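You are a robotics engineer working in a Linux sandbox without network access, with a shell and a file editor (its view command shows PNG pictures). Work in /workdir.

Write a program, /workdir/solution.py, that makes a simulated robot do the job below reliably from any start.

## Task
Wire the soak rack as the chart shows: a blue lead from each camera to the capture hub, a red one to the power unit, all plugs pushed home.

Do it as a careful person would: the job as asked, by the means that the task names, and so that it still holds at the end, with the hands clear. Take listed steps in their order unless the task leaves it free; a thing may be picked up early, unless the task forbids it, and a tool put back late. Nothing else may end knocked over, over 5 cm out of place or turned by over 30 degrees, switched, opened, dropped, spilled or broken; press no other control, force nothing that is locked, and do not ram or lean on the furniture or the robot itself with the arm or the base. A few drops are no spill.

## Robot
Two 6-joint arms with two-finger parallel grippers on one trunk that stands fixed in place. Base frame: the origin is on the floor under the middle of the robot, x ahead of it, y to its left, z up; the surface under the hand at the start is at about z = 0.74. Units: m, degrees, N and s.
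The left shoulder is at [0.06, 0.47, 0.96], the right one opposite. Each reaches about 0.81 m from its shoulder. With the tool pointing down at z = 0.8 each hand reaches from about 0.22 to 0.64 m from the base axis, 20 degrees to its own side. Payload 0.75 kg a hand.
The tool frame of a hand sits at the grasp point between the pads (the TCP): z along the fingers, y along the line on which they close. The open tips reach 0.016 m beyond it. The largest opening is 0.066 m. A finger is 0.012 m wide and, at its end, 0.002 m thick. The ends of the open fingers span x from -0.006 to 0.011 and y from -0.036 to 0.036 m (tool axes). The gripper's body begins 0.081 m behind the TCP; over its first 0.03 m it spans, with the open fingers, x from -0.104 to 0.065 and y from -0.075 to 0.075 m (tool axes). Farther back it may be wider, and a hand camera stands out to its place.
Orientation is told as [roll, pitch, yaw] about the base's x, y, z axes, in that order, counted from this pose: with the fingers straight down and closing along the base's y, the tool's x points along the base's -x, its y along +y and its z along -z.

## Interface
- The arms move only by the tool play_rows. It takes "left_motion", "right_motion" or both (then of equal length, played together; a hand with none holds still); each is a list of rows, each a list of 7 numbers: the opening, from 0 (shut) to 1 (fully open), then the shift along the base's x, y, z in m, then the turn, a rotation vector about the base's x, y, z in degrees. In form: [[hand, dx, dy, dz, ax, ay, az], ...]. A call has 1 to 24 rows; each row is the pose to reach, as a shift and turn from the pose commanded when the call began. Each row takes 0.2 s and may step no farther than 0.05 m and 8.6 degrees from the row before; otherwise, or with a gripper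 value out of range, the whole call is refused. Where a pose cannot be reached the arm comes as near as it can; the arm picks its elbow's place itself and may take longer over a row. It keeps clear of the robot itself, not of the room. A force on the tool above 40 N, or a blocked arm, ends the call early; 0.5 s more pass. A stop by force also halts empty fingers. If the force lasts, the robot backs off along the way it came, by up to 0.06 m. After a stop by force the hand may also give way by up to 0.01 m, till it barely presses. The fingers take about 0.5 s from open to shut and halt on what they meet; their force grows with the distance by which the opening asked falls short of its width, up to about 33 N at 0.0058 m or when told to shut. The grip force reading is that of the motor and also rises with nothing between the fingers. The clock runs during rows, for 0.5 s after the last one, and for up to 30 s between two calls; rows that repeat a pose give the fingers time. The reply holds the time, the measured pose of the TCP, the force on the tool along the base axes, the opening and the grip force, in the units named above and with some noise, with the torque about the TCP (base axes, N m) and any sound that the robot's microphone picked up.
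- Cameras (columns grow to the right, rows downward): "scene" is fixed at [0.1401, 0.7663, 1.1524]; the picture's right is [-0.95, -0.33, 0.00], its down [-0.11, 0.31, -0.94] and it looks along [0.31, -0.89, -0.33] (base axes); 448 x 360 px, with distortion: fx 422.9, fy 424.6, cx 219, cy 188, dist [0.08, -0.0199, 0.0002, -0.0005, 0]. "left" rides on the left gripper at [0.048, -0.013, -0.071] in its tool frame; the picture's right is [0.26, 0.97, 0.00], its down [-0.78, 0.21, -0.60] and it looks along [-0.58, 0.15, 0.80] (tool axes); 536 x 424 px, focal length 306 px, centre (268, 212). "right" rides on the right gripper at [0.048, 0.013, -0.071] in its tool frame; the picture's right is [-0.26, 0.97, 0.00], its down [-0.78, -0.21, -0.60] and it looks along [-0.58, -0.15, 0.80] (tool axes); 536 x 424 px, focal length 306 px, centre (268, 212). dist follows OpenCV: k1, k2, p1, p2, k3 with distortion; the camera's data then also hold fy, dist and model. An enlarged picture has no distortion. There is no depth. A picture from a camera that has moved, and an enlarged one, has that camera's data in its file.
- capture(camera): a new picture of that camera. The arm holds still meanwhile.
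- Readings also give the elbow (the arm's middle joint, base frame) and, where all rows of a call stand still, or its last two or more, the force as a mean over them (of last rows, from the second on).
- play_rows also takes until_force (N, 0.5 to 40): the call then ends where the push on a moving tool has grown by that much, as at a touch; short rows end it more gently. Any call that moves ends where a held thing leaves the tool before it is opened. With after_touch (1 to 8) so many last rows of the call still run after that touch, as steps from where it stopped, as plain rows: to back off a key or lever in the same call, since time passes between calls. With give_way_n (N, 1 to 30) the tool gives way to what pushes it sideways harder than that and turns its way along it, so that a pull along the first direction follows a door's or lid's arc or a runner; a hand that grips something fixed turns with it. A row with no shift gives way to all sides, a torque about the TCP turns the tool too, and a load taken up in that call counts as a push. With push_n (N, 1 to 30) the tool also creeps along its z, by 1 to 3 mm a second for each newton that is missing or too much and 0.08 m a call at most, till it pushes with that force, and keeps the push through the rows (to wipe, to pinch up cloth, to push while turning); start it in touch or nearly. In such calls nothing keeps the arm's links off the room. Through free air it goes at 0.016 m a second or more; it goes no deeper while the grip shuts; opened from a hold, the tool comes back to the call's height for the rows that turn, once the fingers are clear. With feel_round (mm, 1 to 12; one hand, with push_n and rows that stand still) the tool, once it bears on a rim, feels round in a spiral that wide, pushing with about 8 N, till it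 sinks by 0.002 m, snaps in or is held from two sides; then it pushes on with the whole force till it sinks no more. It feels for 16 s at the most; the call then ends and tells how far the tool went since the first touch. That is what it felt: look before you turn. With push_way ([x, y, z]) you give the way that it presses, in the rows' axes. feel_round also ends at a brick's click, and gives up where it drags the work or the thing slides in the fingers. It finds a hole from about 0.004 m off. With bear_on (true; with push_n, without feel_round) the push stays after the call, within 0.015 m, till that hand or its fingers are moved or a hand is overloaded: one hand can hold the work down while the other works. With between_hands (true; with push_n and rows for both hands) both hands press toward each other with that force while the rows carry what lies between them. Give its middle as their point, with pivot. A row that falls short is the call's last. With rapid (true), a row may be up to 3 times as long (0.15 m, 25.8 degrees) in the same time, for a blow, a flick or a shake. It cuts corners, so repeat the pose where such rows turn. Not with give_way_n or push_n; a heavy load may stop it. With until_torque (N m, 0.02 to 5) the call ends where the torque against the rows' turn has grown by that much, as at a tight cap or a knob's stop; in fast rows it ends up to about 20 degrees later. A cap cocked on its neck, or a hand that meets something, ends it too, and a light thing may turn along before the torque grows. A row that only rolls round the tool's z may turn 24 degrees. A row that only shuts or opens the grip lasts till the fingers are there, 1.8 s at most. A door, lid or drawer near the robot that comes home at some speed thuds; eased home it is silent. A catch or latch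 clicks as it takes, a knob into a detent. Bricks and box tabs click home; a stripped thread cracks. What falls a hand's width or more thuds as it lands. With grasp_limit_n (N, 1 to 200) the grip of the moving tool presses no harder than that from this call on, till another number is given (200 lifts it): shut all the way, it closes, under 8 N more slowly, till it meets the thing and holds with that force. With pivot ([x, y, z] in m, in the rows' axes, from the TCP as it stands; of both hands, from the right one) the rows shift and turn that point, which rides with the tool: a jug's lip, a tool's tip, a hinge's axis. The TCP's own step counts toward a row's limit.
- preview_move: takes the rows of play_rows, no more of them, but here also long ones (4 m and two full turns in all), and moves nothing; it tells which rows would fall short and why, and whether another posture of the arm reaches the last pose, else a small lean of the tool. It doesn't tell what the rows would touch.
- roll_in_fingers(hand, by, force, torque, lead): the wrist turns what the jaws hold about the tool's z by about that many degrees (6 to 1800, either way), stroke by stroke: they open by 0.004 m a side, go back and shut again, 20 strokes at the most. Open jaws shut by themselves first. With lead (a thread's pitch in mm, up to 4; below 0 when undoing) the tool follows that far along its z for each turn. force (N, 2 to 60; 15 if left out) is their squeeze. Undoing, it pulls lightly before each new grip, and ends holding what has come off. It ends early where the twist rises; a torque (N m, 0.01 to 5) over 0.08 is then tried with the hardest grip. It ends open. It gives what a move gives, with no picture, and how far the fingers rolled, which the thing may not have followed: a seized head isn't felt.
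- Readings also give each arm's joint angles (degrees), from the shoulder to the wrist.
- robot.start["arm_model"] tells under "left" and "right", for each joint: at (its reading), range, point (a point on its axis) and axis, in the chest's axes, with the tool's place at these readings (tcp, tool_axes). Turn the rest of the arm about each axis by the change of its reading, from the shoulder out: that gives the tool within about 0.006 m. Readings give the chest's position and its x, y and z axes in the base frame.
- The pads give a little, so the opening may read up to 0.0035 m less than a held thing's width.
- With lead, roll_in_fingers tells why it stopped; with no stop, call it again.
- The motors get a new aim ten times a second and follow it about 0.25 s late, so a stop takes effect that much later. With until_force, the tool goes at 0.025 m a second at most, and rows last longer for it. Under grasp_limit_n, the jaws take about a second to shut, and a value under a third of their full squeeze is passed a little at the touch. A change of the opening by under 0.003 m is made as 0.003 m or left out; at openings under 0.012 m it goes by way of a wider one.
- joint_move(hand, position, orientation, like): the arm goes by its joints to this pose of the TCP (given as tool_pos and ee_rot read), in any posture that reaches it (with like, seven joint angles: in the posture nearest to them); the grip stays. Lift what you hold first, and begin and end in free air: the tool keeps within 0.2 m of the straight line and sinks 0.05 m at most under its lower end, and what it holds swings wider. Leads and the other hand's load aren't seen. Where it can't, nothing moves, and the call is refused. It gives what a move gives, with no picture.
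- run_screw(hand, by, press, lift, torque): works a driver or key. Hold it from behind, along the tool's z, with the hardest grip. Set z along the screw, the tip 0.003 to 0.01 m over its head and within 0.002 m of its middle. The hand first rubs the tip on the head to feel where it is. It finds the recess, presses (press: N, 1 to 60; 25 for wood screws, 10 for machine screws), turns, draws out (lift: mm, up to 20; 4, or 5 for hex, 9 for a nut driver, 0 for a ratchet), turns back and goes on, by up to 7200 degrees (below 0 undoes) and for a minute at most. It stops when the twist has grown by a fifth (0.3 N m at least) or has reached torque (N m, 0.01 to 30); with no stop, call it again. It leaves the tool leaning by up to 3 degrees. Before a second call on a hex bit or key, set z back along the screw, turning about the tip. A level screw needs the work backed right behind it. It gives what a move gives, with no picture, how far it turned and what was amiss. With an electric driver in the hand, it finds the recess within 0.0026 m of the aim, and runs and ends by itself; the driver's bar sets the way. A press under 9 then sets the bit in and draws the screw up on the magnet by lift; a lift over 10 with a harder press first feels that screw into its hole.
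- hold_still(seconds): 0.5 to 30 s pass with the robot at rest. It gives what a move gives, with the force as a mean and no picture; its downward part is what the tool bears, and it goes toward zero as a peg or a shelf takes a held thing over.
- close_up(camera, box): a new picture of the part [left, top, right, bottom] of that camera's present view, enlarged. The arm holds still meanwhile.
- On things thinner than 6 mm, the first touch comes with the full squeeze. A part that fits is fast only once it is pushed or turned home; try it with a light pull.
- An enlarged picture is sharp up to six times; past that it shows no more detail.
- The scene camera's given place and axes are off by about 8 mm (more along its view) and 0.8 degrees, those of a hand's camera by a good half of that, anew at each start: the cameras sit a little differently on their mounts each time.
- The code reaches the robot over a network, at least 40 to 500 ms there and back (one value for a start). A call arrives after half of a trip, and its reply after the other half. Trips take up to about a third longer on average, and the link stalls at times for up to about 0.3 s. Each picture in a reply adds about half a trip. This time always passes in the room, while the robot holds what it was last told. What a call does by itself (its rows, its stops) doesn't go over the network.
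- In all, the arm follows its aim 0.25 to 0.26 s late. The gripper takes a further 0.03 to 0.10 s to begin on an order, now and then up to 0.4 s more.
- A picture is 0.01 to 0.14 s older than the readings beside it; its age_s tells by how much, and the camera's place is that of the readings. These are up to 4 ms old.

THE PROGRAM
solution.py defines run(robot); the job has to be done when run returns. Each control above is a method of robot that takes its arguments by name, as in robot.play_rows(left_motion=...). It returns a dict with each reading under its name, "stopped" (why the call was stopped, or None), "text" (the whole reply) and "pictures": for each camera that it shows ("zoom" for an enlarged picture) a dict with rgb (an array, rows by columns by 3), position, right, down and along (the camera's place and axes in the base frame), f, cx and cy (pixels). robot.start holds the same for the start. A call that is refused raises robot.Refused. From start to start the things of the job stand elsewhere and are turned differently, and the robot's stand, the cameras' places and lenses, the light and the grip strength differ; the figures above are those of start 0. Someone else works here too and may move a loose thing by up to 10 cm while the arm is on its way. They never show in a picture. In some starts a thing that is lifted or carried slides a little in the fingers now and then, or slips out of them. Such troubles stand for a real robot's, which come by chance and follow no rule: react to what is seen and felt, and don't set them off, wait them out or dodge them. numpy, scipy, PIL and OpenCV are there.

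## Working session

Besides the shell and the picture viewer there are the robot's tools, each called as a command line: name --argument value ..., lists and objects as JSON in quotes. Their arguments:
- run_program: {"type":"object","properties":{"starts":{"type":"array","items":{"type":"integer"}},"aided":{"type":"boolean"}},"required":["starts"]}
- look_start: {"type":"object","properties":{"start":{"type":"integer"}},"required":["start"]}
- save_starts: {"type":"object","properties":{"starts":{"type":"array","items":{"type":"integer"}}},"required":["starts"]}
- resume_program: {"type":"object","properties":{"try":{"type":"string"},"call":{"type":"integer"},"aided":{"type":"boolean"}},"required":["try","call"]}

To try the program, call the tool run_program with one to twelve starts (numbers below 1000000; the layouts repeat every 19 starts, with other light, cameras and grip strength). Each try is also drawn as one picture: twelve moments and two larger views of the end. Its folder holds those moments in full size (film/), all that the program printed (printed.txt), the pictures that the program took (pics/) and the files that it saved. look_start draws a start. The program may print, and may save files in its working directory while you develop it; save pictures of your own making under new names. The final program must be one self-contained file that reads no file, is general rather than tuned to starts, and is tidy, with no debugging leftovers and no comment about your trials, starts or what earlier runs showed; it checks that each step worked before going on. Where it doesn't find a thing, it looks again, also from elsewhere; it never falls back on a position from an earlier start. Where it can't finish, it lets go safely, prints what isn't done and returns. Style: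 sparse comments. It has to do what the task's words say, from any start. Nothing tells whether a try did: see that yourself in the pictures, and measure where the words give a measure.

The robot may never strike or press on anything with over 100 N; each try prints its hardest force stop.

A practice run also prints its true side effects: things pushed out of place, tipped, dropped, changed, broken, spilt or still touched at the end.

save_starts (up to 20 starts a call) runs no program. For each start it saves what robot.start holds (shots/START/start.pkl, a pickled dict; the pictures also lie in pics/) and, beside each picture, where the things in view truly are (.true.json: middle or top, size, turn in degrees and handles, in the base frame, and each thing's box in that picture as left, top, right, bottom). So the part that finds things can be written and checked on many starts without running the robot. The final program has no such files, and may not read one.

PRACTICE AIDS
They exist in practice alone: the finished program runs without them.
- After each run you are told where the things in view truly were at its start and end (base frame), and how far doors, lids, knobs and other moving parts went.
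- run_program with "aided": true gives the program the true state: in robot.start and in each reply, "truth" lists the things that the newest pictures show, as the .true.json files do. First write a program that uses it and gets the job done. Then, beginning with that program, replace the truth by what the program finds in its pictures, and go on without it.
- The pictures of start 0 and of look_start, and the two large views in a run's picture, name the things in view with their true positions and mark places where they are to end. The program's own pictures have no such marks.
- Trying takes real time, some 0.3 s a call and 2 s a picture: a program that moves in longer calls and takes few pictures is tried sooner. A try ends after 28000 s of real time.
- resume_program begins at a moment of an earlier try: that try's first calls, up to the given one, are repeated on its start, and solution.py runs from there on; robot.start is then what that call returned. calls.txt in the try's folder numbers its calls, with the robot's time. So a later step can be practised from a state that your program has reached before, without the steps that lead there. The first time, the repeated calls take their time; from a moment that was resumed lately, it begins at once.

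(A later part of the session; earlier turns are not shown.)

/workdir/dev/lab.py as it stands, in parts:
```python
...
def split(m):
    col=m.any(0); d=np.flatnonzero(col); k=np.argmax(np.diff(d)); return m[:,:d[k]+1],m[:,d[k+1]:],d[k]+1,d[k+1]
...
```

View /workdir/v/a.png

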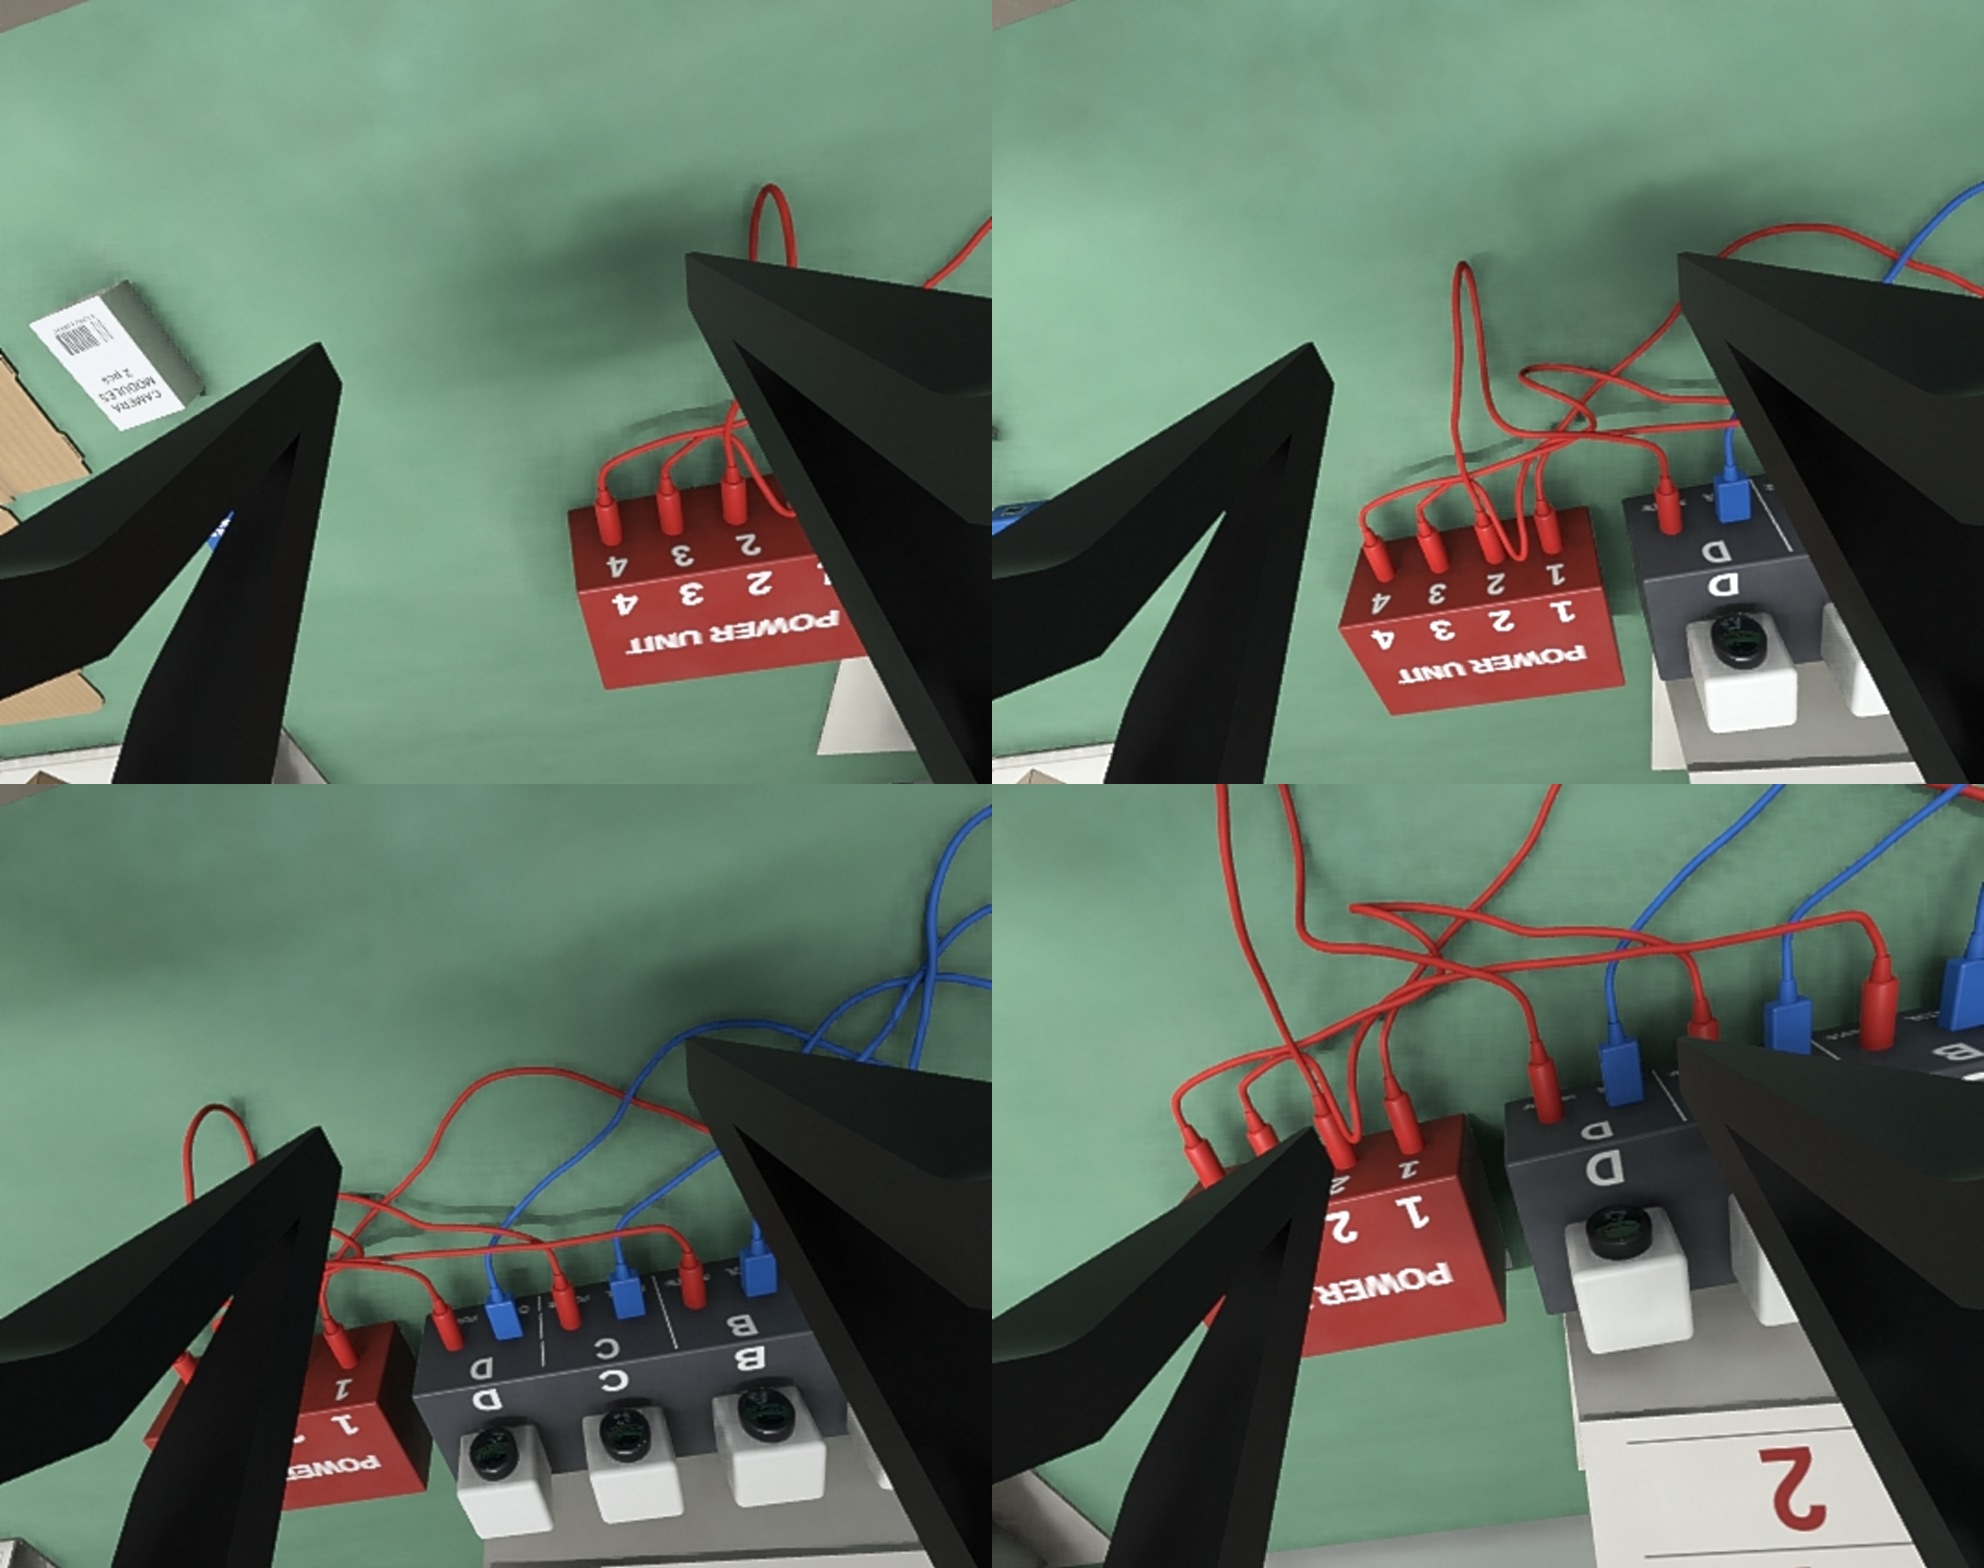

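View /workdir/v/c.png

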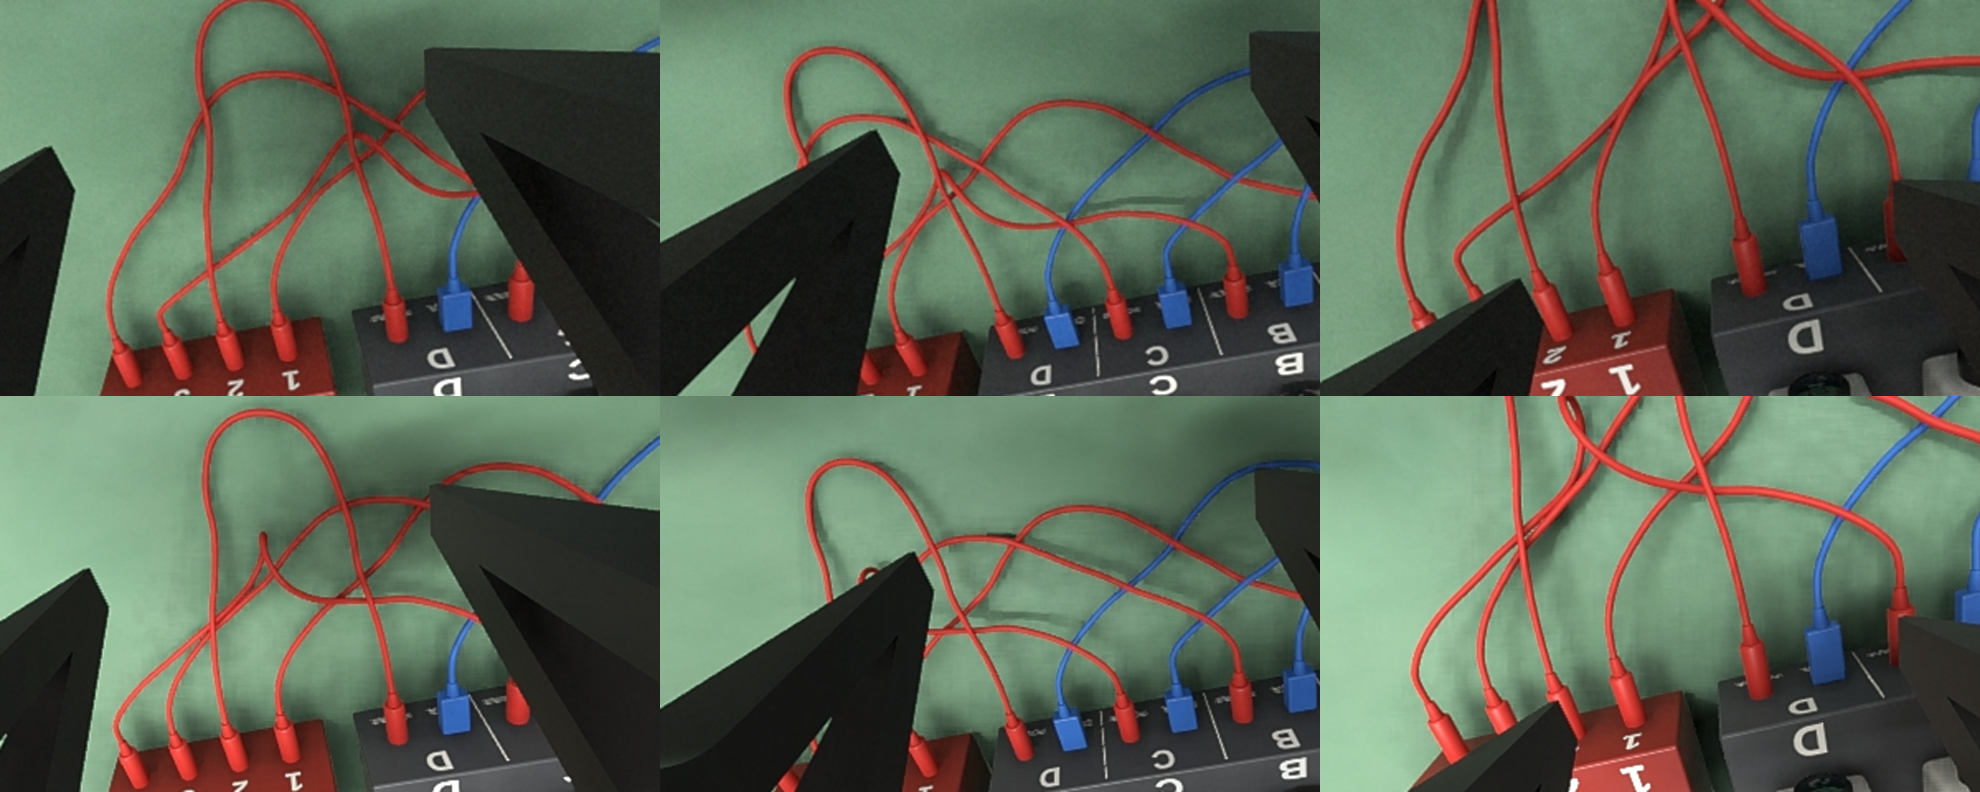

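```bash
cd /workdir/runs/061_start369; ls film; ls pics | sed 's/\..*//' | sort -n | uniq | tail -150 | tr '\n' ' '; cat printed.txt; python3 - <<'E'
import glob,os,cv2,numpy as np
F=sorted(glob.glob('pics/*_right.png'),key=lambda f:int(os.path.basename(f).split('_')[0]))
L=F[-18:-6]
ims=[]
for f in L:
    im=cv2.resize(cv2.imread(f),None,fx=0.93,fy=0.93); cv2.putText(im,os.path.basename(f),(5,20),0,0.6,(0,255,255),1); ims.append(im)
cv2.imwrite('/workdir/v/a.png',np.vstack([np.hstack(ims[k:k+4]) for k in (0,4,8)]))
E
```

```text
00_0s.png
01_62s.png
02_149s.png
03_239s.png
04_368s.png
05_565s.png
06_860s.png
07_1067s.png
08_1317s.png
09_1621s.png
10_2219s.png
11_2585s.png
1219_left 1221_left 1223_left 1226_right 1227_zoom 1230_right 1231_zoom 1241_right 1242_zoom 1249_right 1250_zoom 1268_right 1269_zoom 1272_right 1273_zoom 1275_right 1276_zoom 1278_right 1279_zoom 1281_right 1282_zoom 1284_right 1285_zoom 1288_left 1289_zoom 1291_left 1292_zoom 1294_left 1295_zoom 1297_left 1298_zoom 1300_left 1301_zoom 1303_left 1304_zoom 1306_left 1307_zoom 1309_left 1310_zoom 1313_right 1314_zoom 1316_right 1317_zoom 1333_right 1334_zoom 1337_left 1338_zoom 1340_left 1342_left 1344_left 1346_left 1348_left 1350_left 1353_right 1355_right 1357_right 1359_right 1361_right 1363_right 1366_left 1367_zoom 1370_right 1373_right 1374_zoom 1377_right 1378_zoom 1380_right 1382_right 1383_zoom 1399_right 1400_zoom 1402_right 1403_zoom 1405_right 1406_zoom 1420_right 1421_zoom 1436_right 1437_zoom 1439_right 1440_zoom 1442_right 1443_zoom 1460_right 1461_zoom 1463_right 1464_zoom 1466_right 1468_right 1469_zoom 1483_right 1484_zoom 1486_right 1487_zoom 1498_right 1499_zoom 1515_right 1516_zoom 1518_right 1519_zoom 1521_right 1522_zoom 1534_right 1535_zoom 1551_right 1552_zoom 1554_right 1555_zoom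 1557_right 1558_zoom 1560_right 1561_zoom 1563_right 1564_zoom 1566_right 1567_zoom 1569_right 1570_zoom 1572_right 1573_zoom 1575_right 1576_zoom 1579_left 1580_zoom 1582_left 1583_zoom 1585_left 1586_zoom 1588_left 1589_zoom 1591_left 1592_zoom 1594_left 1595_zoom 1597_left 1598_zoom 1600_left 1601_zoom 1603_left 1605_left 1607_left 1609_left 1611_left 1613_left 1616_right 1618_right 1620_right 1622_right 1624_right 1626_right Trouble with the red plug for camera B: it sits badly in the fingers
Trouble with the red plug for camera D: it could not be made out in the fingers
Trouble with the red plug for power unit port 4: it is not right home
Trouble with the red plug for camera B: it is no longer where it was
All the plugs are home.
```

View /workdir/v/a.png

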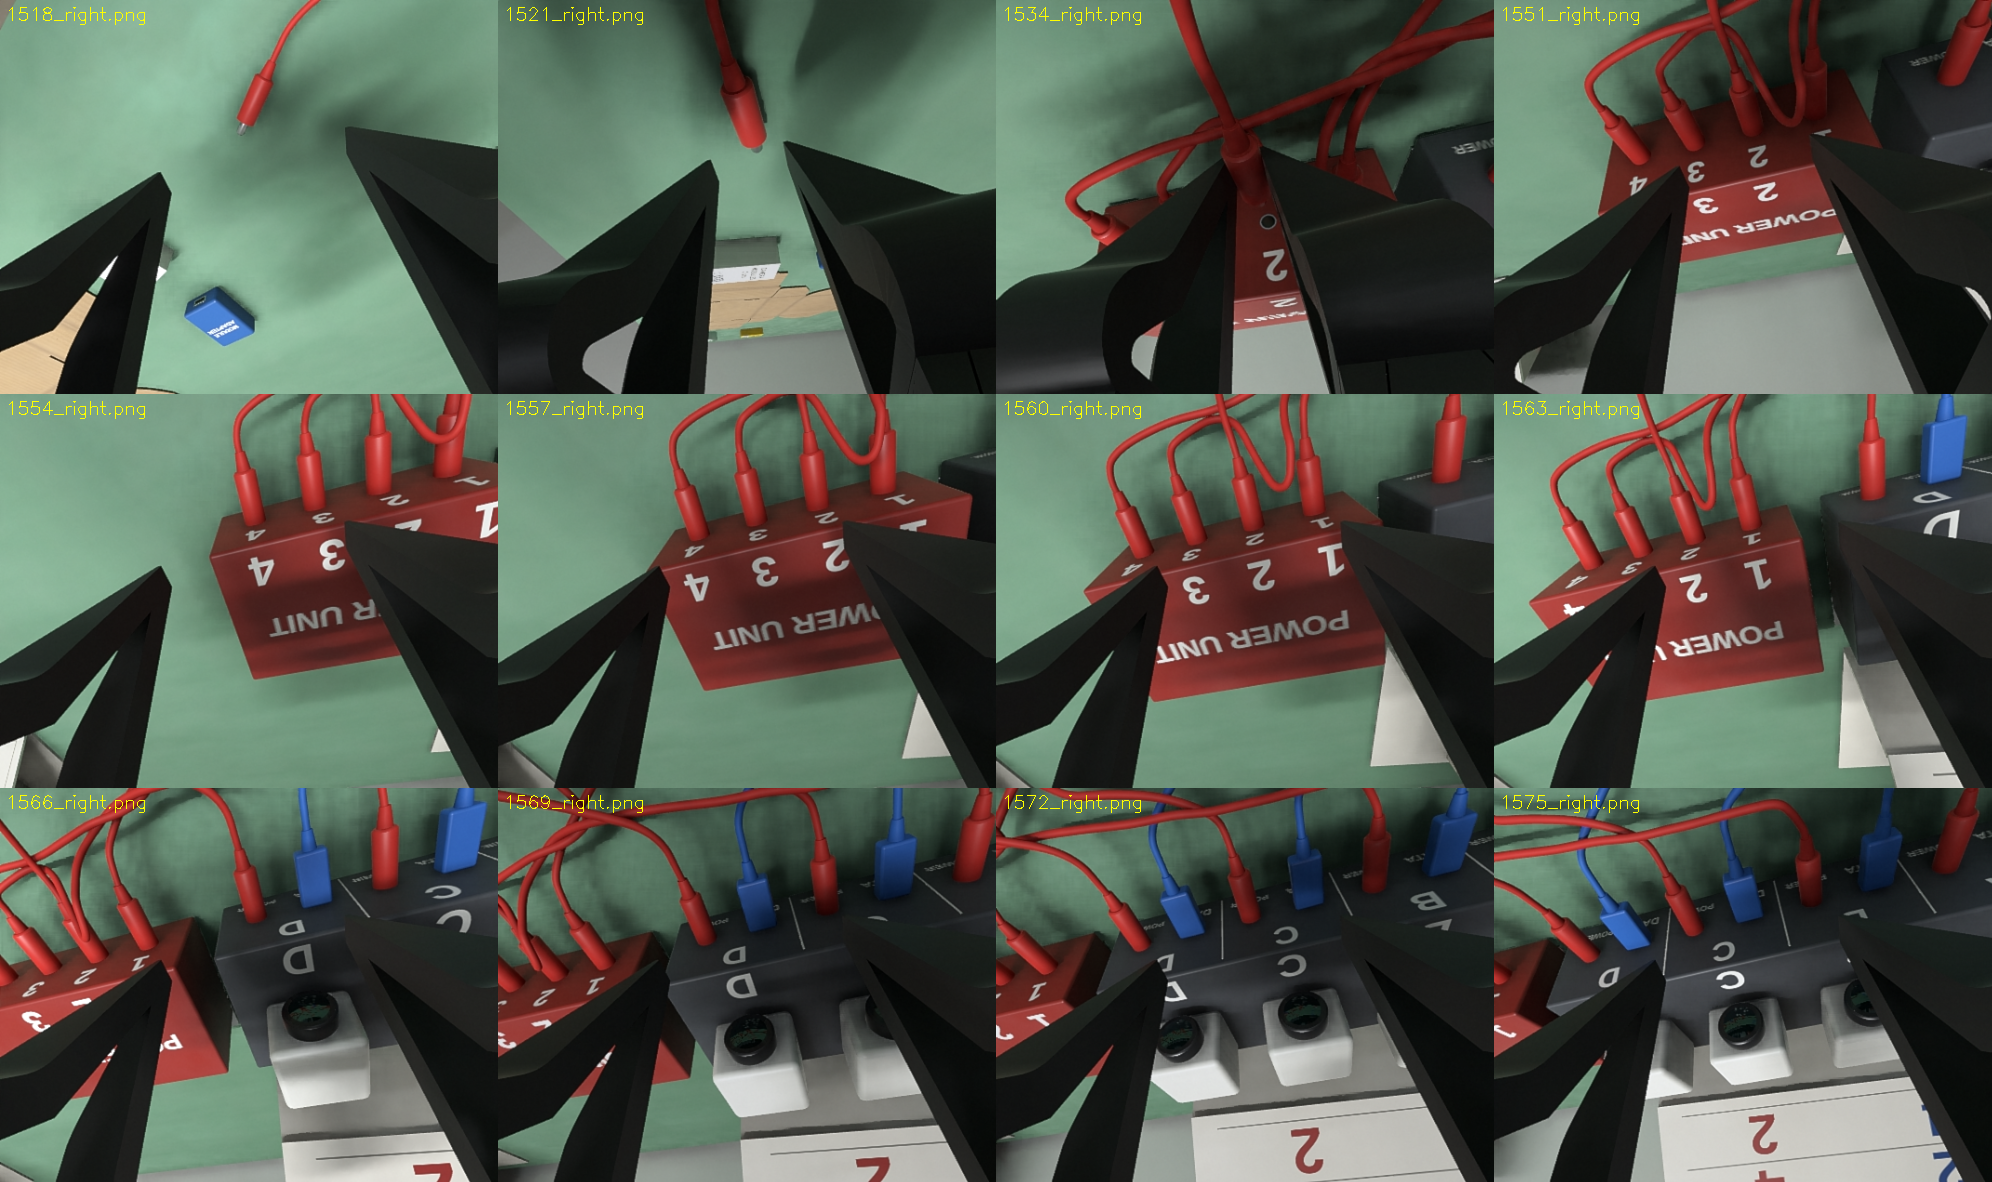

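View /workdir/runs/061_start369/film.png

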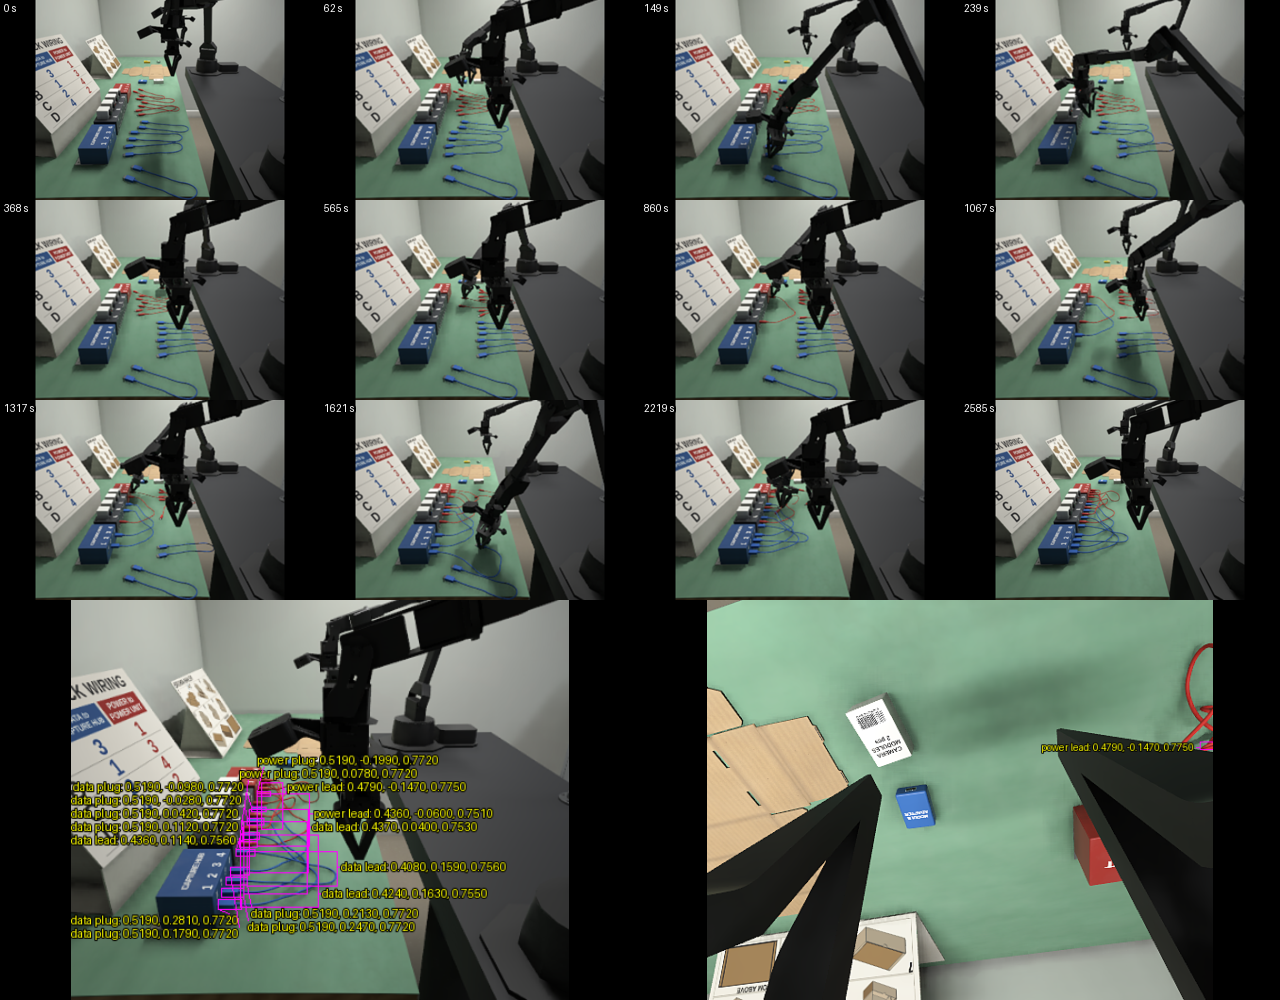

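```bash
cd /workdir/runs/061_start369; python3 - <<'E'
import glob,os,cv2,numpy as np
n=lambda f:int(os.path.basename(f).split('_')[0])
F=sorted(glob.glob('pics/*_right.png'),key=n)
print([n(f) for f in F])
E
```

```text
[0, 23, 24, 27, 29, 32, 34, 37, 40, 42, 68, 70, 72, 75, 77, 80, 222, 225, 241, 244, 262, 264, 267, 283, 286, 303, 306, 309, 328, 331, 345, 347, 350, 367, 370, 388, 390, 392, 394, 396, 399, 401, 418, 421, 424, 442, 445, 447, 508, 511, 514, 529, 546, 622, 626, 640, 656, 732, 735, 749, 767, 770, 773, 776, 789, 806, 814, 829, 832, 842, 845, 858, 875, 878, 881, 884, 899, 915, 918, 921, 934, 950, 1098, 1101, 1103, 1105, 1107, 1109, 1111, 1128, 1132, 1141, 1144, 1152, 1155, 1158, 1161, 1164, 1167, 1197, 1200, 1202, 1204, 1206, 1208, 1210, 1226, 1230, 1241, 1249, 1268, 1272, 1275, 1278, 1281, 1284, 1313, 1316, 1333, 1353, 1355, 1357, 1359, 1361, 1363, 1370, 1373, 1377, 1380, 1382, 1399, 1402, 1405, 1420, 1436, 1439, 1442, 1460, 1463, 1466, 1468, 1483, 1486, 1498, 1515, 1518, 1521, 1534, 1551, 1554, 1557, 1560, 1563, 1566, 1569, 1572, 1575, 1616, 1618, 1620, 1622, 1624, 1626]
```

```bash
cd /workdir/runs/061_start369; cat > /workdir/dev/t84.py <<'E'
import glob,os,sys,cv2,numpy as np
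run,a,b,out=sys.argv[1],int(sys.argv[2]),int(sys.argv[3]),sys.argv[4]
n=lambda f:int(os.path.basename(f).split('_')[0])
F=[f for f in sorted(glob.glob(f'/workdir/runs/{run}/pics/*_right.png'),key=n) if a<=n(f)<=b]
ims=[]
for f in F:
    im=cv2.resize(cv2.imread(f)[::-1,::-1],None,fx=0.74,fy=0.74,interpolation=cv2.INTER_AREA); cv2.putText(im,str(n(f)),(5,20),0,0.6,(0,255,255),1); ims.append(im)
ims+=[0*ims[0]]*(-len(ims)%5)
cv2.imwrite(f'/workdir/v/{out}.png',np.vstack([np.hstack(ims[k:k+5]) for k in range(0,len(ims),5)]))
E
python3 /workdir/dev/t84.py 061_start369 732 950 a; python3 /workdir/dev/t84.py 061_start369 1098 1249 b; python3 /workdir/dev/t84.py 061_start369 1268 1468 c
```

```text
(no output)
```

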